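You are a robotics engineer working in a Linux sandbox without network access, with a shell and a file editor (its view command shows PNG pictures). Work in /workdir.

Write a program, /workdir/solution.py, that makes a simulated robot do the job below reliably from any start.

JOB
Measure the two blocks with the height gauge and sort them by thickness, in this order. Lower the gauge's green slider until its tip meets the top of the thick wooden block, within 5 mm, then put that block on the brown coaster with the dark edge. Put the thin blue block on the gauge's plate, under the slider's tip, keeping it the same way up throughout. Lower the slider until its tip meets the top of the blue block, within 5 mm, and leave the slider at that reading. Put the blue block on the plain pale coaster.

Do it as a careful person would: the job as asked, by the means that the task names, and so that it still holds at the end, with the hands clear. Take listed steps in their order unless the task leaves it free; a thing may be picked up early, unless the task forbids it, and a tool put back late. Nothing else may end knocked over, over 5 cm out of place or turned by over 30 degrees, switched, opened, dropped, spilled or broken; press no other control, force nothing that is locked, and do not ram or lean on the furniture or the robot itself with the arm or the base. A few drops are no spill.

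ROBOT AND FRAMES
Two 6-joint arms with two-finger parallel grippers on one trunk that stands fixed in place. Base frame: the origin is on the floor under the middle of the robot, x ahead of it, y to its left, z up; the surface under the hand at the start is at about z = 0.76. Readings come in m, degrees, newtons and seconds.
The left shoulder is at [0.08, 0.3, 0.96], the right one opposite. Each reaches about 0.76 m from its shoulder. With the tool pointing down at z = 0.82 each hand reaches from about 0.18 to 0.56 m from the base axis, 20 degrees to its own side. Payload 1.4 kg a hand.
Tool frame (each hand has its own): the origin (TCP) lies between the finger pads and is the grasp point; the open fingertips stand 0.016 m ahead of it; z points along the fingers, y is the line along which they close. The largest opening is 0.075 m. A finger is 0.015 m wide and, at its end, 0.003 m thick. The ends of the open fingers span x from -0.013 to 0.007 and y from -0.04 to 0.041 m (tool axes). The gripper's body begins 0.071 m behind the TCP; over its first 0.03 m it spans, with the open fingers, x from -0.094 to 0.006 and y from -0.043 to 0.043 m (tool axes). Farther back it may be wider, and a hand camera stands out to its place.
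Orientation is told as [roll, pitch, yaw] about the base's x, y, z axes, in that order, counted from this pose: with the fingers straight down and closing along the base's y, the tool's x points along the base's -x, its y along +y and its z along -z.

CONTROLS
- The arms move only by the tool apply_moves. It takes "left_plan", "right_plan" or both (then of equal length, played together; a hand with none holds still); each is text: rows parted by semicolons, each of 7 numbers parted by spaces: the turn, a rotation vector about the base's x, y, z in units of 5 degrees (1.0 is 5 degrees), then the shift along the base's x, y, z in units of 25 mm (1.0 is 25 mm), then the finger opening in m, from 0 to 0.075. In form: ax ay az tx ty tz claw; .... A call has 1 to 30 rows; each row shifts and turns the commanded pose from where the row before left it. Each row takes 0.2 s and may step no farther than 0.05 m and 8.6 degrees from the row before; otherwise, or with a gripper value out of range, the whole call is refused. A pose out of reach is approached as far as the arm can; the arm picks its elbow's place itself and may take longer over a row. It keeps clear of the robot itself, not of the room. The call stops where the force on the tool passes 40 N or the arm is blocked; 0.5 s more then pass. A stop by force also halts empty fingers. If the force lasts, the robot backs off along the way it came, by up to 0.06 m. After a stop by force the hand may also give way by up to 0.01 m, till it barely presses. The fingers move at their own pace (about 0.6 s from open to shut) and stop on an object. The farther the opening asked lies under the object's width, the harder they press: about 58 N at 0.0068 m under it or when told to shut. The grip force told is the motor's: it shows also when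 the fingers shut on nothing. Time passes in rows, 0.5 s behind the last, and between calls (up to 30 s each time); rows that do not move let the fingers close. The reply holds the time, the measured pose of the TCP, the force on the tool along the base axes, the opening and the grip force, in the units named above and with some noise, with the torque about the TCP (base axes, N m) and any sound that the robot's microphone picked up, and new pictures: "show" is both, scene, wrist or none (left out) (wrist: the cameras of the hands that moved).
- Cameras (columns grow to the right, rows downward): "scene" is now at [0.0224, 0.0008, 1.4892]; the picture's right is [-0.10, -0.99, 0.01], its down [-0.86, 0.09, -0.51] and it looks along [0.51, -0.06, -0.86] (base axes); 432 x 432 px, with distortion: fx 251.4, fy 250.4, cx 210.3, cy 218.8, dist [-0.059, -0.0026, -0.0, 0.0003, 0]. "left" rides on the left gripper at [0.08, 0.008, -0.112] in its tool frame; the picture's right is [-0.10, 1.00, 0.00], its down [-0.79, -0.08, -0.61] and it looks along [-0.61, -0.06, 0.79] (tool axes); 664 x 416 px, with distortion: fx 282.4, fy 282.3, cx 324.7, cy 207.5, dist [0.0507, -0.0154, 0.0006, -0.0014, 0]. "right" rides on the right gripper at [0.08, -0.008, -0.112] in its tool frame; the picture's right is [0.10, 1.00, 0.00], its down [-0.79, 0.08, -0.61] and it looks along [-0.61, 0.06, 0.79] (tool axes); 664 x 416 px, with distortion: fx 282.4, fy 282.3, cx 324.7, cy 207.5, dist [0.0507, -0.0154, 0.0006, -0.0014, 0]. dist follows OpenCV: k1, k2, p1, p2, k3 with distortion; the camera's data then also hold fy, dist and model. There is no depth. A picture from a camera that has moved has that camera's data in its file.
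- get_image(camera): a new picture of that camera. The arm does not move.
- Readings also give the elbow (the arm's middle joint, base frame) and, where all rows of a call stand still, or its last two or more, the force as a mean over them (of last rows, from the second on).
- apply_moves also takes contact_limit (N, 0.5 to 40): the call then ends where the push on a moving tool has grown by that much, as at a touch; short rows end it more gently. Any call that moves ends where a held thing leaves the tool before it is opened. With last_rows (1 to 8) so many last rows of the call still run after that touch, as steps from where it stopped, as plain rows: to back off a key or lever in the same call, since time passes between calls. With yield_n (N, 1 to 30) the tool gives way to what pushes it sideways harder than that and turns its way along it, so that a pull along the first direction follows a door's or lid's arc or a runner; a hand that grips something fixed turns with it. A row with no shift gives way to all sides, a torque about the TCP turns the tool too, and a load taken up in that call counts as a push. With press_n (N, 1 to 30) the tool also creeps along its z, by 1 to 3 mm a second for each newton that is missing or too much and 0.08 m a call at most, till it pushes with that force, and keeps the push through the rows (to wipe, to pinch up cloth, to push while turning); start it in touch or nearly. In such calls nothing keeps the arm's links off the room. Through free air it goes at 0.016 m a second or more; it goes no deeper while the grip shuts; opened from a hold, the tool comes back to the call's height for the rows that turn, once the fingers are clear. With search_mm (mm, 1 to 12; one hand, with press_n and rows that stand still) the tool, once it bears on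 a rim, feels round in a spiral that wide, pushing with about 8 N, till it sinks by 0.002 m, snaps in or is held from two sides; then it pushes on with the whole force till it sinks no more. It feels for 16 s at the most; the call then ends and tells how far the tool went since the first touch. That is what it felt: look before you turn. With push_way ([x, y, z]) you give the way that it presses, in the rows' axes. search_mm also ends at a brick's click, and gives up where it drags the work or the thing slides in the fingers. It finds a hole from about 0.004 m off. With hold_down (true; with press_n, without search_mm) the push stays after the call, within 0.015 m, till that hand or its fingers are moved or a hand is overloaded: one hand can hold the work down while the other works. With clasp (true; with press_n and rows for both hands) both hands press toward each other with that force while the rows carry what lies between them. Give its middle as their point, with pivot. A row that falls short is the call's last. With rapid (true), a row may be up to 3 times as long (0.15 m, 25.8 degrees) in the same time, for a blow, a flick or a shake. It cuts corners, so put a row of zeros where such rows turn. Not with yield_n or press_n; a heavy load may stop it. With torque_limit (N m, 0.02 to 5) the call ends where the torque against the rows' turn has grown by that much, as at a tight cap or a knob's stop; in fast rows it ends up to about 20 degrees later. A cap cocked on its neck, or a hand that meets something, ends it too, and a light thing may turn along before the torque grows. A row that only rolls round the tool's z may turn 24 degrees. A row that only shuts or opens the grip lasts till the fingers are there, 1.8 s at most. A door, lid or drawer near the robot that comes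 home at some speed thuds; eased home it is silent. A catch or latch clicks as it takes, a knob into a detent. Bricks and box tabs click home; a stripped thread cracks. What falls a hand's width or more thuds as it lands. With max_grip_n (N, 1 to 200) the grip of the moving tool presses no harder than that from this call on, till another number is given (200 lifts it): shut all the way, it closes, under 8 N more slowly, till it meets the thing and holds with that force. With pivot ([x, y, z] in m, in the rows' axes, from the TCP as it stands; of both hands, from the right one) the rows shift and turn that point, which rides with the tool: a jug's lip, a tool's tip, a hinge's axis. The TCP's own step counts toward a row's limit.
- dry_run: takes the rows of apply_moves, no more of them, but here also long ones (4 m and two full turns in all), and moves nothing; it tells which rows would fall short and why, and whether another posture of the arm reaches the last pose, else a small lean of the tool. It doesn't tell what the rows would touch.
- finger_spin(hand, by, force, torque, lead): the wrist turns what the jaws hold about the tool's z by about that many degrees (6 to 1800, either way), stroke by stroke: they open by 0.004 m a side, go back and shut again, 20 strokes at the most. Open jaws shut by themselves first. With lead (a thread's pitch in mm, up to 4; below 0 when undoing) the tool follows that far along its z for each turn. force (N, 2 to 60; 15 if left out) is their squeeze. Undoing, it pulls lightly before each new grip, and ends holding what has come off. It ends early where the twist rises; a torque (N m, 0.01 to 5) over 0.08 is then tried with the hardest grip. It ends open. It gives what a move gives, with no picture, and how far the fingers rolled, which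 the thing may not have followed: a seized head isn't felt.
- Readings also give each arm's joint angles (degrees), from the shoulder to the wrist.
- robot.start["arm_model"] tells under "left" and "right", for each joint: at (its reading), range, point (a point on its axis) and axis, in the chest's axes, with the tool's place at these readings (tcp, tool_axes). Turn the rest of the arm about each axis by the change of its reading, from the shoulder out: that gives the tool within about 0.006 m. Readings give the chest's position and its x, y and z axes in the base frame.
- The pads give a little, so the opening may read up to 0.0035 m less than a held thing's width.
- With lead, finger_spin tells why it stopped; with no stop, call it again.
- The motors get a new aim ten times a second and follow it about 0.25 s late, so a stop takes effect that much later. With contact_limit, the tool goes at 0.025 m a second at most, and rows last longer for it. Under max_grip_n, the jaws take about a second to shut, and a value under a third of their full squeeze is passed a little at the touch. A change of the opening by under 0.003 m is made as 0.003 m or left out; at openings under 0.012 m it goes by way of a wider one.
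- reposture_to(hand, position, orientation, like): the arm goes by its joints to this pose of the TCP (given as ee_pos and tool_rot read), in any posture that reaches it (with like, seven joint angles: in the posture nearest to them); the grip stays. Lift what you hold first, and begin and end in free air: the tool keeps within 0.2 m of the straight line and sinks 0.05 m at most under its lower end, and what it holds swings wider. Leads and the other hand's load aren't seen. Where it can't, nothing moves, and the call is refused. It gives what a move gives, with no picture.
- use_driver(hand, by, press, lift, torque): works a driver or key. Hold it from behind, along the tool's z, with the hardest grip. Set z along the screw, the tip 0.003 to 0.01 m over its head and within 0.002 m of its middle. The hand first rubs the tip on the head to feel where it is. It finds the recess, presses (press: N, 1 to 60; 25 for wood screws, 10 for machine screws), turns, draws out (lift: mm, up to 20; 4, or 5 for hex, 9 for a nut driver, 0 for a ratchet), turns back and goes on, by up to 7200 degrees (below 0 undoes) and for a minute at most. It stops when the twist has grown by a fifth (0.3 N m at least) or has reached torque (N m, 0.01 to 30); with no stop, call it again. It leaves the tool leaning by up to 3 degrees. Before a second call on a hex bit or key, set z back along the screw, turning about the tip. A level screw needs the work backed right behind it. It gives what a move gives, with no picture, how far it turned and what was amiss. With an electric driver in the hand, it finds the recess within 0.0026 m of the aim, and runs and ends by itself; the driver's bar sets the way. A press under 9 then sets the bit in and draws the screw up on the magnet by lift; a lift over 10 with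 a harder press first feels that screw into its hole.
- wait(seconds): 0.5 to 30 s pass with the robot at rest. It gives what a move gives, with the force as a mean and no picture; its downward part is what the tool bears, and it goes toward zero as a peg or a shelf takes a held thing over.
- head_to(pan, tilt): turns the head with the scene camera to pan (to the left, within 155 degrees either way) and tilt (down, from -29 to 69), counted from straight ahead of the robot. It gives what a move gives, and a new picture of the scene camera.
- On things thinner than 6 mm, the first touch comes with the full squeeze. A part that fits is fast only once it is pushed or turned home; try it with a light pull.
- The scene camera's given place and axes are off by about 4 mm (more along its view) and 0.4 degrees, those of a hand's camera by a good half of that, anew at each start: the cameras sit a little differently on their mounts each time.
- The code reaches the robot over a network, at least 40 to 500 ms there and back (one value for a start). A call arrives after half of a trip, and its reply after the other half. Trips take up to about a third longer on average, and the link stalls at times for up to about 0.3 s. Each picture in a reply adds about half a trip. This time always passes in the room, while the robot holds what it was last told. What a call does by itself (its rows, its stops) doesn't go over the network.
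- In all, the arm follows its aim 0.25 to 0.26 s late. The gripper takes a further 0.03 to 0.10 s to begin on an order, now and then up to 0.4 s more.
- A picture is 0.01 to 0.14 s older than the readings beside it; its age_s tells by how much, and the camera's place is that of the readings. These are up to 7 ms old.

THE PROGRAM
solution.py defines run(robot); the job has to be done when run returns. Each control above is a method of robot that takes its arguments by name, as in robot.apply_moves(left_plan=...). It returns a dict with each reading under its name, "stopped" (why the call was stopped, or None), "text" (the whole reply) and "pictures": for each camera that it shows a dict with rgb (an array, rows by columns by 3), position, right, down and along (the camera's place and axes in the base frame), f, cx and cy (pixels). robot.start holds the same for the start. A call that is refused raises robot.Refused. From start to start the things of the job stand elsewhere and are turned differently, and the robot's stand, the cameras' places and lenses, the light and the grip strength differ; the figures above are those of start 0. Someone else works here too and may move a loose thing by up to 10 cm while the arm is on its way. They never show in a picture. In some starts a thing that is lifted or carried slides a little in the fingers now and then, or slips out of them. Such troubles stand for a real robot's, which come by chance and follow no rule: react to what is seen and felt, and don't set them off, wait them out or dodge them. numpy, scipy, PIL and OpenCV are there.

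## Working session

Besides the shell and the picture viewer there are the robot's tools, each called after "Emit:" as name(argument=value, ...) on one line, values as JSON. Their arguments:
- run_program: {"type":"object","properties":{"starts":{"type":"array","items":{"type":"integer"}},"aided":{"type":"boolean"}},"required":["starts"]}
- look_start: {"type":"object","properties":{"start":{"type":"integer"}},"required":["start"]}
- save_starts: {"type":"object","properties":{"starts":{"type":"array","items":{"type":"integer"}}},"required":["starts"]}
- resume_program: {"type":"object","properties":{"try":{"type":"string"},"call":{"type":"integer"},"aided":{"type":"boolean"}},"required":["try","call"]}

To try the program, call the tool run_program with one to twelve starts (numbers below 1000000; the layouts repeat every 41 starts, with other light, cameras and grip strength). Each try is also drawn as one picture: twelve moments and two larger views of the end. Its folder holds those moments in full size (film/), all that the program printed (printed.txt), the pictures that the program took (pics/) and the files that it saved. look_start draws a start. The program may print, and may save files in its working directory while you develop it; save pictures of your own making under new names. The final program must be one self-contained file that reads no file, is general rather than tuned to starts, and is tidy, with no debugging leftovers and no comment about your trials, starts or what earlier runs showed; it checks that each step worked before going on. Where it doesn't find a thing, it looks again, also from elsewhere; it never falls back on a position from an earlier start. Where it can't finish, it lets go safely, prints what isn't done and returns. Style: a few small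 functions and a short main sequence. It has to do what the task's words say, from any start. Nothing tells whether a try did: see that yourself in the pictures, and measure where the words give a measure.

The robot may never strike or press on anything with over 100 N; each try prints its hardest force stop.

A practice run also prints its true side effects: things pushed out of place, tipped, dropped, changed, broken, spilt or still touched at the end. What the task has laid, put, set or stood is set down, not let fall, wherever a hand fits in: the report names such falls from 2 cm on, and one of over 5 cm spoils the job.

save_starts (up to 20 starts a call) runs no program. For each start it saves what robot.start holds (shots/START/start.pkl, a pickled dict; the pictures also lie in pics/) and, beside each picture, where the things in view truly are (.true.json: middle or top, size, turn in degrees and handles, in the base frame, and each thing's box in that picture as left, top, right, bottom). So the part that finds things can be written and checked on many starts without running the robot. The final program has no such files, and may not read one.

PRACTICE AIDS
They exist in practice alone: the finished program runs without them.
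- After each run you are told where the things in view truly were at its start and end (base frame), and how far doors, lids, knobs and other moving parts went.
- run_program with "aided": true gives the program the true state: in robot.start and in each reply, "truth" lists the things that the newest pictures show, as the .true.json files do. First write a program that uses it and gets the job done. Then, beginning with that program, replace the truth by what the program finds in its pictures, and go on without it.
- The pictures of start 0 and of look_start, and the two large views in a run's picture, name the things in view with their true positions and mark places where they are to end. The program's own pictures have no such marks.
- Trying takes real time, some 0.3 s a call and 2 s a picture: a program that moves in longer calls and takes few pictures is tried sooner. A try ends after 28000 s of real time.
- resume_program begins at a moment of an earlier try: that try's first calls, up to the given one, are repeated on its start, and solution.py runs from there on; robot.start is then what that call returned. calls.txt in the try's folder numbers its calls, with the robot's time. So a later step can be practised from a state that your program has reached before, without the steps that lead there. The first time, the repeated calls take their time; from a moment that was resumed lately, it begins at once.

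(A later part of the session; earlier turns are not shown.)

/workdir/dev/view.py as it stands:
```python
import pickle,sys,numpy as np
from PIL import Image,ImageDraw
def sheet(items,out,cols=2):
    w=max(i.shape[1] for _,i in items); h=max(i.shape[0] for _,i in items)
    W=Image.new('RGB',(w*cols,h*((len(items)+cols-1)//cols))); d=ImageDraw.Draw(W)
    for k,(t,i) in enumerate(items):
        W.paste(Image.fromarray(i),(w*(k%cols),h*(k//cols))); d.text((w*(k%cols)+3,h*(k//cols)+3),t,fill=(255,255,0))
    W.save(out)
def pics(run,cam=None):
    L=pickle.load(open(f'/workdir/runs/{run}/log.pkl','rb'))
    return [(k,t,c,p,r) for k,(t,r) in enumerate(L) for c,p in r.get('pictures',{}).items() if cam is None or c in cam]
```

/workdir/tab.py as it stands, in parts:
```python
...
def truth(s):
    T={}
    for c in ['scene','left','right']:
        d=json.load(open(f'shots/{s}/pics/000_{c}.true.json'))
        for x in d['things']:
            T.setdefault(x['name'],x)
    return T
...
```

View /workdir/m0.png

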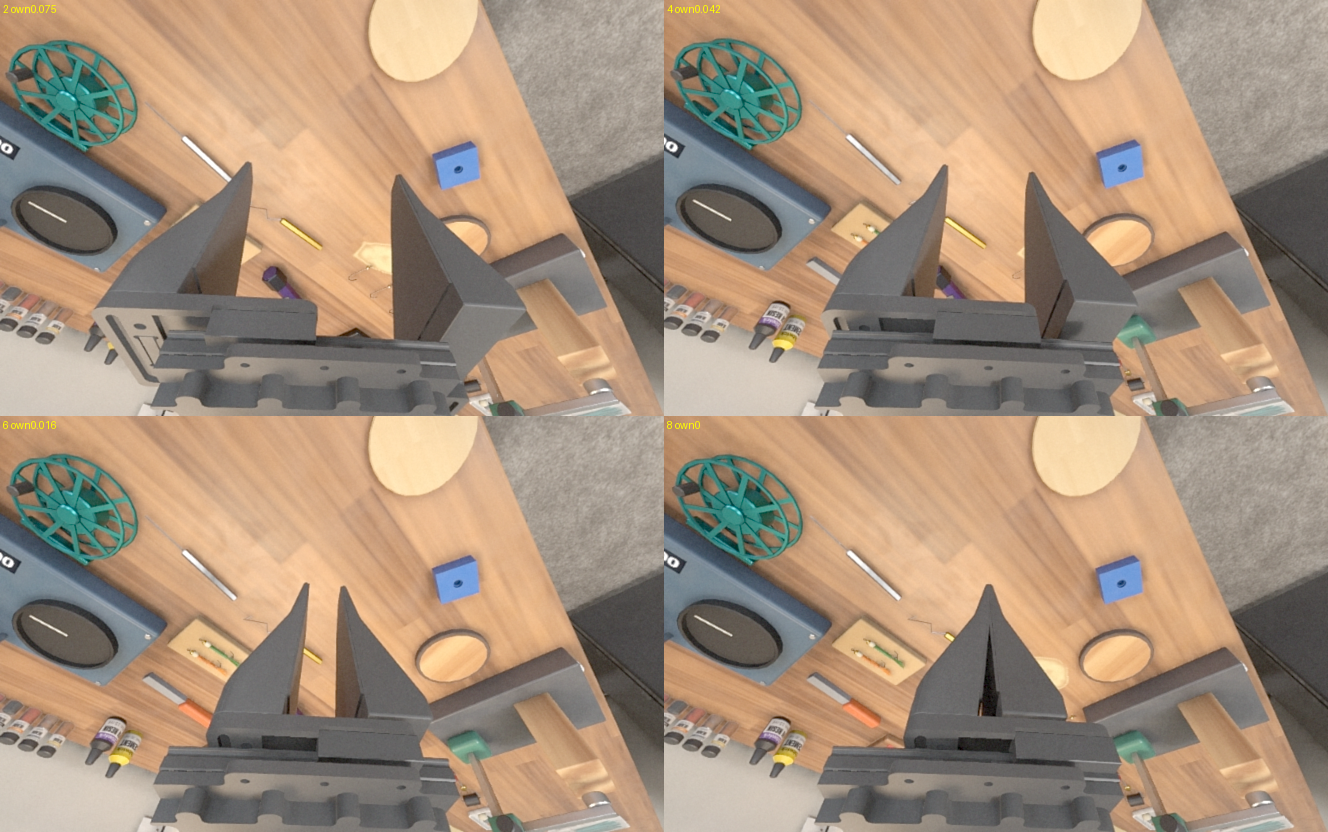

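View /workdir/m1.png

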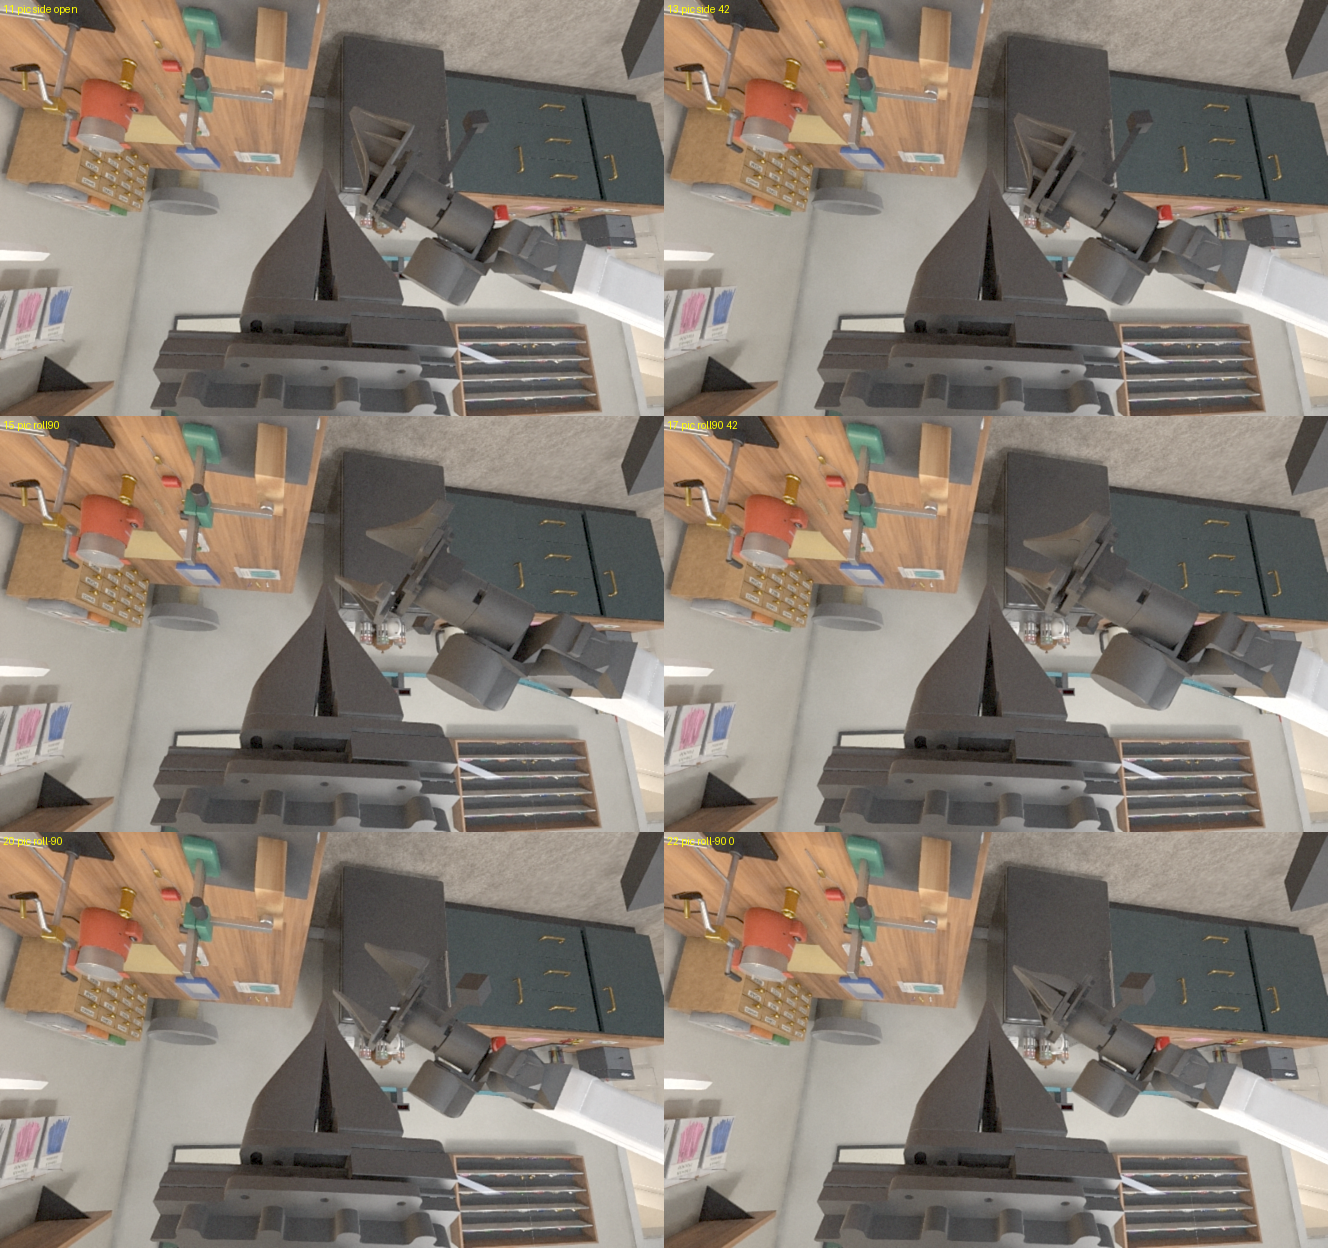

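View /workdir/m2.png

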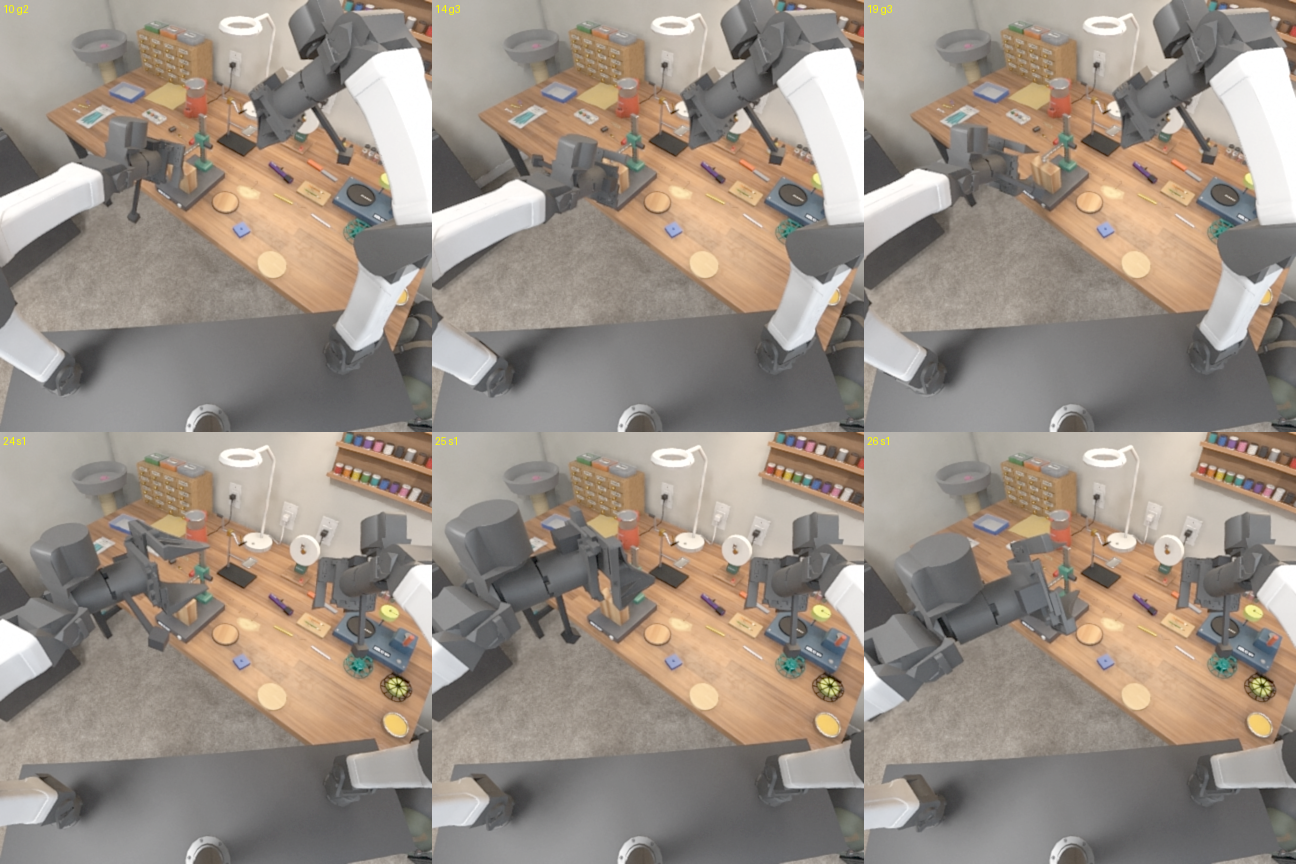

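```bash
cd /workdir; cat > dev/cam.py <<'E'
import numpy as np, cv2
from scipy.spatial.transform import Rotation as Rot
np.set_printoptions(precision=4,suppress=True,linewidth=160)
R0=np.diag([-1.,1,-1])
def rot_of(rpy): return Rot.from_euler('xyz',rpy,degrees=True).as_matrix()@R0
def K(p): return np.array([[p['f'],0,p['cx']],[0,p['fy'],p['cy']],[0,0,1.]])
def axes(p): return np.array([p['right'],p['down'],p['along']])
def proj(p,X):
    X=np.asarray(X,float); c=(X.reshape(-1,3)-p['position'])@axes(p).T
    return cv2.projectPoints(c,np.zeros(3),np.zeros(3),K(p),np.array(p['dist'],float))[0].reshape(X.shape[:-1]+(2,))
def ray(p,uv):
    uv=np.asarray(uv,float); n=cv2.undistortPoints(uv.reshape(-1,1,2),K(p),np.array(p['dist'],float)).reshape(-1,2)
    d=np.c_[n,np.ones(len(n))]@axes(p); return (d/np.linalg.norm(d,axis=1)[:,None]).reshape(uv.shape[:-1]+(3,))
def tri(os,ds):
    A=sum(np.eye(3)-np.outer(d,d) for d in ds); b=sum((np.eye(3)-np.outer(d,d))@o for o,d in zip(os,ds)); return np.linalg.solve(A,b)
E
cat > t1.py <<'E'
import sys; sys.path.insert(0,'dev')
from view import *; from cam import *
P={k:(p,r) for k,t,c,p,r in pics('005_start9',['right'])}
p,r=P[2]; T=np.array(r['right_ee_pos']); R=rot_of(r['right_tool_rot'])
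pt=dict(p,position=R.T@(p['position']-T),right=R.T@p['right'],down=R.T@p['down'],along=R.T@p['along'])
print(pt['position'],axes(pt))
for name,sg,obs in [('tipL',-1,[(.075,247,162),(.042,281,165),(.016,306,167)]),('tipR',1,[(.075,398,175),(.042,367,172),(.016,343,171)]),
  ('outL',-1,[(.075,95,312),(.042,160,316),(.016,210,317)]),('outR',1,[(.075,525,313),(.042,473,305),(.016,432,299)]),('innerR',1,[(.075,464,305),(.042,411,301),(.016,367,297)]),('slideL',-1,[(.075,315,305),(.042,373,310),(.016,417,315)])]:
    print(name,tri([pt['position']-[0,sg*w/2,0] for w,_,_ in obs],[ray(pt,[u,v]) for _,u,v in obs]))
# rectified side view in the left tool's planes
items=[]
for k,plane,off in [(13,'xz',-.025),(13,'xz',0),(15,'yz',-.045),(20,'yz',-0.01)]:
    p,r=P[k]; T=np.array(r['left_ee_pos']); R=rot_of(r['left_tool_rot'])
    print(k,'camera in left tool',R.T@(p['position']-T))
    a,z=np.meshgrid(np.linspace(-.16,.14,600),np.linspace(.05,-.3,700))
    X=np.stack([a,0*a+off,z] if plane=='xz' else [0*a+off,a,z],-1)
    uv=proj(p,X@R.T+T).astype('float32')
    im=cv2.remap((255*(p['rgb']/255.)**.5).astype('uint8'),uv[...,0],uv[...,1],cv2.INTER_CUBIC)
    for g in np.arange(-.3,.15,.02):
        col=(255,0,0) if abs(g)<1e-6 else (0,160,255) if round(g*100)%10 else (255,255,0)
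        for h in np.arange(-.3,.15,.02): cv2.circle(im,(int((g+.16)*2000),int((.05-h)*2000)),1,col if abs(h)>1e-6 else (255,0,0),-1)
    items.append((f'{k} {plane} {off}',im))
sheet(items,'m0.png')
E
python3 t1.py
```

```text
[ 0.0804 -0.0077 -0.1122] [[ 0.0995  0.9951  0.001 ]
 [-0.7856  0.0792 -0.6136]
 [-0.6107  0.0603  0.7897]]
tipL [ 0.0077 -0.0019  0.0139]
tipR [0.0058 0.0013 0.0174]
outL [ 0.0051 -0.024  -0.0683]
outR [ 0.0064  0.0252 -0.0603]
innerR [ 0.009   0.0042 -0.062 ]
slideL [ 0.009   0.0342 -0.066 ]Traceback (most recent call last):
  File "/workdir/t1.py", line 13, in <module>
    p,r=P[k]; T=np.array(r['left_ee_pos']); R=rot_of(r['left_tool_rot'])
                         ~^^^^^^^^^^^^^^^
KeyError: 'left_ee_pos'
```

View /workdir/m0.png

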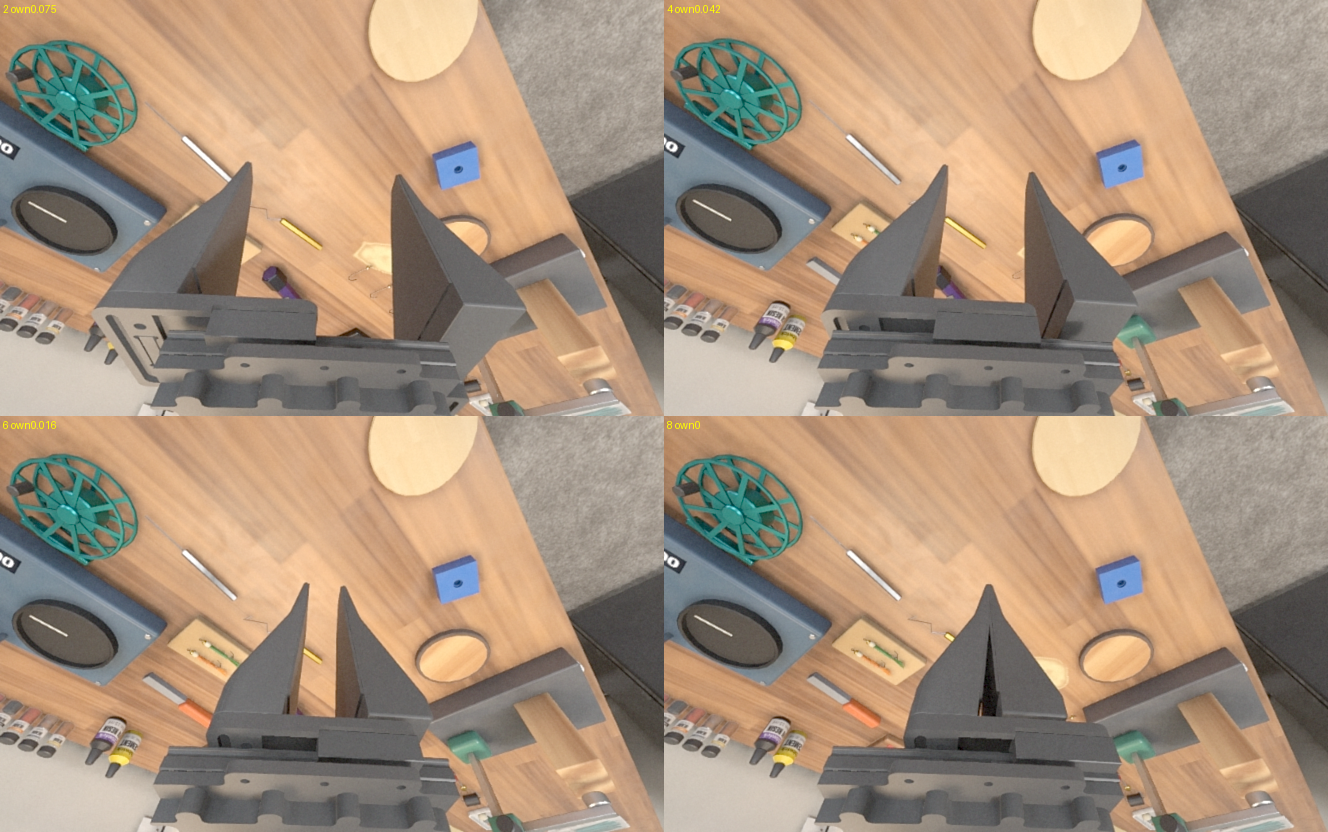

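```bash
cd /workdir; python3 - <<'E'
s=open('dev/view.py').read()
s=s.replace("""    return [(k,t,c,p,r) for k,(t,r) in enumerate(L) for c,p in r.get('pictures',{}).items() if cam is None or c in cam]""","""    out=[];last={}
    for k,(t,r) in enumerate(L):
        last={**last,**r}
        out+=[(k,t,c,p,last) for c,p in r.get('pictures',{}).items() if cam is None or c in cam]
    return out""")
open('dev/view.py','w').write(s)
E
python3 t1.py
```

```text
[ 0.0804 -0.0077 -0.1122] [[ 0.0995  0.9951  0.001 ]
 [-0.7856  0.0792 -0.6136]
 [-0.6107  0.0603  0.7897]]
tipL [ 0.0077 -0.0019  0.0139]
tipR [0.0058 0.0013 0.0174]
outL [ 0.0051 -0.024  -0.0683]
outR [ 0.0064  0.0252 -0.0603]
innerR [ 0.009   0.0042 -0.062 ]
slideL [ 0.009   0.0342 -0.066 ]
13 camera in left tool [-0.1625 -0.3506 -0.0706]
13 camera in left tool [-0.1625 -0.3506 -0.0706]
15 camera in left tool [-0.3525  0.1422 -0.0627]
20 camera in left tool [ 0.3504 -0.1465 -0.0641]
```

View /workdir/m0.png

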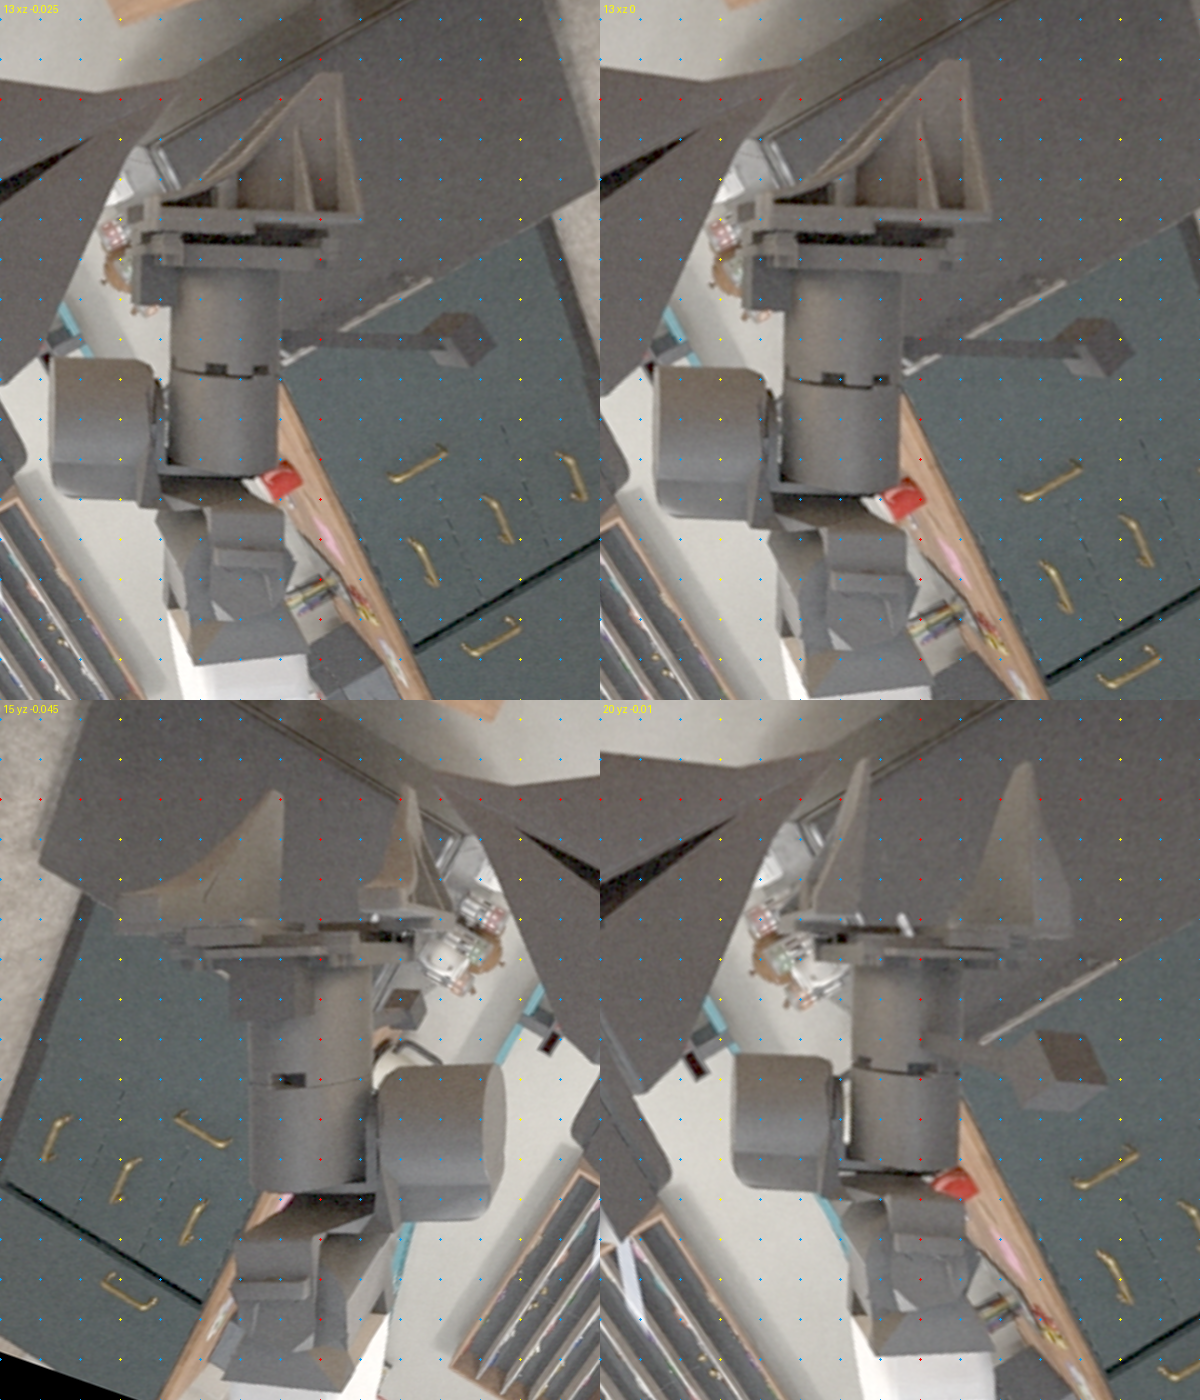

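```bash
cd /workdir; cat >> dev/cam.py <<'E'
def box_edges(lo,hi):
    c=np.array([[x,y,z] for x in (lo[0],hi[0]) for y in (lo[1],hi[1]) for z in (lo[2],hi[2])])
    return [(c[i],c[j]) for i in range(8) for j in range(i+1,8) if bin(i^j).count('1')==1]
def draw(im,p,edges,T=lambda x:x,col=(0,255,255),s=1):
    for a,b in edges:
        X=T(np.linspace(a,b,12))
        if ((X-p['position'])@p['along']).min()<.02: continue
        uv=(proj(p,X)+.5)*s-.5
        cv2.polylines(im,[np.clip(np.round(uv*16),-1e5,1e5).astype('int32')],False,col,1,cv2.LINE_AA,4)
E
cat > t2.py <<'E'
import sys; sys.path.insert(0,'dev')
from view import *; from cam import *
G=np.array([.5515,.014,0]); M=np.array([[.7071,-.7071,0],[.7071,.7071,0],[0,0,1]])
E=box_edges([-.11,-.08,.76],[.11,.08,.795])+box_edges([-.0625,-.05,.795],[-.0175,.05,.89])
items=[]
for k,t,c,p,r in pics('004_start6',['right','left']):
    if t in('start','v1','v6','v7','v8','l1','l3'):
        im=p['rgb'].copy(); draw(im,p,E,lambda x:x@M+G); items.append((f'{k} {t}',im))
sheet(items,'m0.png')
E
python3 t2.py
```

```text
(no output)
```

View /workdir/m0.png

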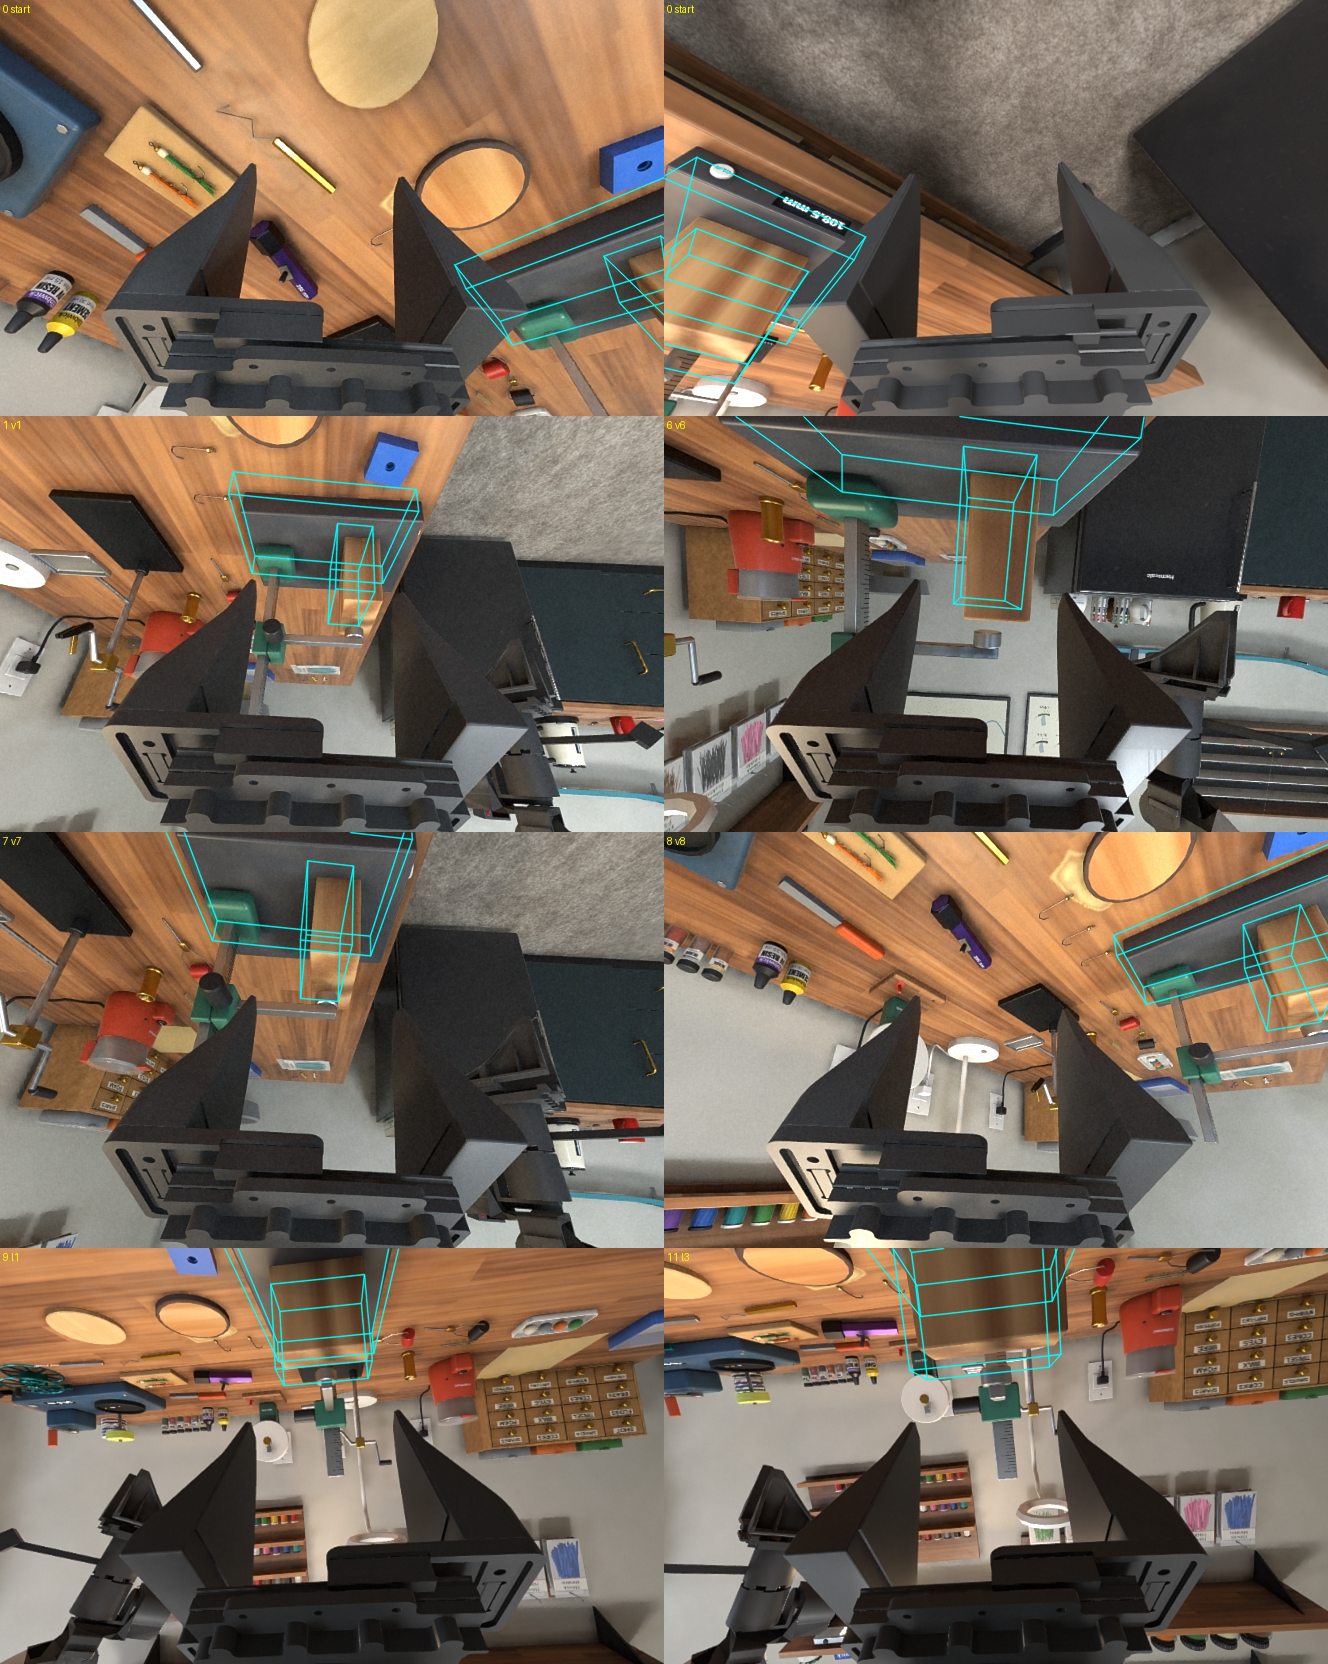

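```bash
cd /workdir; cat > t3.py <<'E'
import sys; sys.path.insert(0,'dev')
from view import *; from cam import *
P={(t,c):p for k,t,c,p,r in pics('004_start6',['right','left'])}
items=[]
for t,c,x,y in [('v5','right',370,110),('v4','right',370,120),('v6','right',260,140),('v7','right',270,130),('l3','left',330,140),('l2','left',330,120),('v8','right',540,200),('v2','right',320,110)]:
    im=P[t,c]['rgb']; im=cv2.copyMakeBorder(im,100,100,100,100,0)[y+100-110:y+100+110,x+100-140:x+100+140]
    items.append((t,cv2.resize((255*(im/255.)**.7).astype('uint8')[::-1,::-1],None,fx=2.4,fy=2.4,interpolation=cv2.INTER_CUBIC)))
sheet(items[:6],'m0.png')
E
python3 t3.py
cat > t4.py <<'E'
import sys; sys.path.insert(0,'dev')
from view import *; from cam import *; from tab import truth
rows={}
for s in range(40):
    st=pickle.load(open(f'shots/{s}/start.pkl','rb')); T=truth(s); p=st['pictures']['scene']
    y=np.radians(T['wood block']['yaw']+90); U=np.array([np.cos(y),np.sin(y),0]); V=np.array([-U[1],U[0],0]); G=np.array(T['wood block']['centre'])+.04*U; G[2]=0
    g=lambda u,v,z:G+u*U+v*V+[0,0,z]
    pts={'plate':g(.02,-.06,.795),'slider':g(.05,-.01,.945),'blue':np.array(T['printed mounting block']['centre'])+[.008,.008,.008],'woodtop':g(-.04,-.03,.89),'woodfront':g(-.063,-.02,.84),'coaster':np.array(T['coaster']['centre']),'birch':np.array(T['birch coaster blank']['centre']),'table':np.array(T['birch coaster blank']['centre'])+.07*U}
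    for n,X in pts.items():
        u,v=proj(p,X).round().astype(int); c=np.median(p['rgb'][v-1:v+2,u-1:u+2].reshape(-1,3),0)+8.
        rows.setdefault(n,[]).append([np.log(c[0]/c[1]),np.log(c[2]/c[1]),c[1]-8])
for n,a in rows.items(): print(n,*[np.percentile(np.array(a)[:,i],[0,10,50,90,100]).round(2) for i in range(3)])
E
python3 t4.py
```

```text
plate [0.01 0.04 0.07 0.1  0.2 ] [-0.21 -0.1  -0.06 -0.04 -0.01] [ 76.   78.8  89.5 100.1 137. ]
slider [-0.7  -0.65 -0.58 -0.43 -0.36] [-0.27 -0.22 -0.18 -0.14 -0.09] [ 66.   74.   83.  102.4 119. ]
blue [-0.44 -0.39 -0.28 -0.13  0.06] [0.22 0.38 0.47 0.51 0.6 ] [ 77.   96.8 113.5 132.5 148. ]
woodtop [0.3  0.33 0.37 0.41 0.48] [-0.5  -0.46 -0.42 -0.39 -0.36] [103.  106.8 117.  130.2 139. ]
woodfront [0.18 0.21 0.25 0.29 0.36] [-0.43 -0.38 -0.35 -0.33 -0.29] [ 87.   94.  109.5 126.3 140. ]
coaster [0.24 0.28 0.31 0.35 0.4 ] [-0.53 -0.47 -0.45 -0.41 -0.38] [137.  141.8 167.  187.  194. ]
birch [0.08 0.15 0.2  0.23 0.32] [-0.45 -0.41 -0.36 -0.33 -0.31] [140.  157.9 177.  200.2 235. ]
table [0.2  0.26 0.31 0.35 0.43] [-0.4  -0.38 -0.34 -0.3  -0.27] [ 82.  101.9 136.  150.8 168. ]
```

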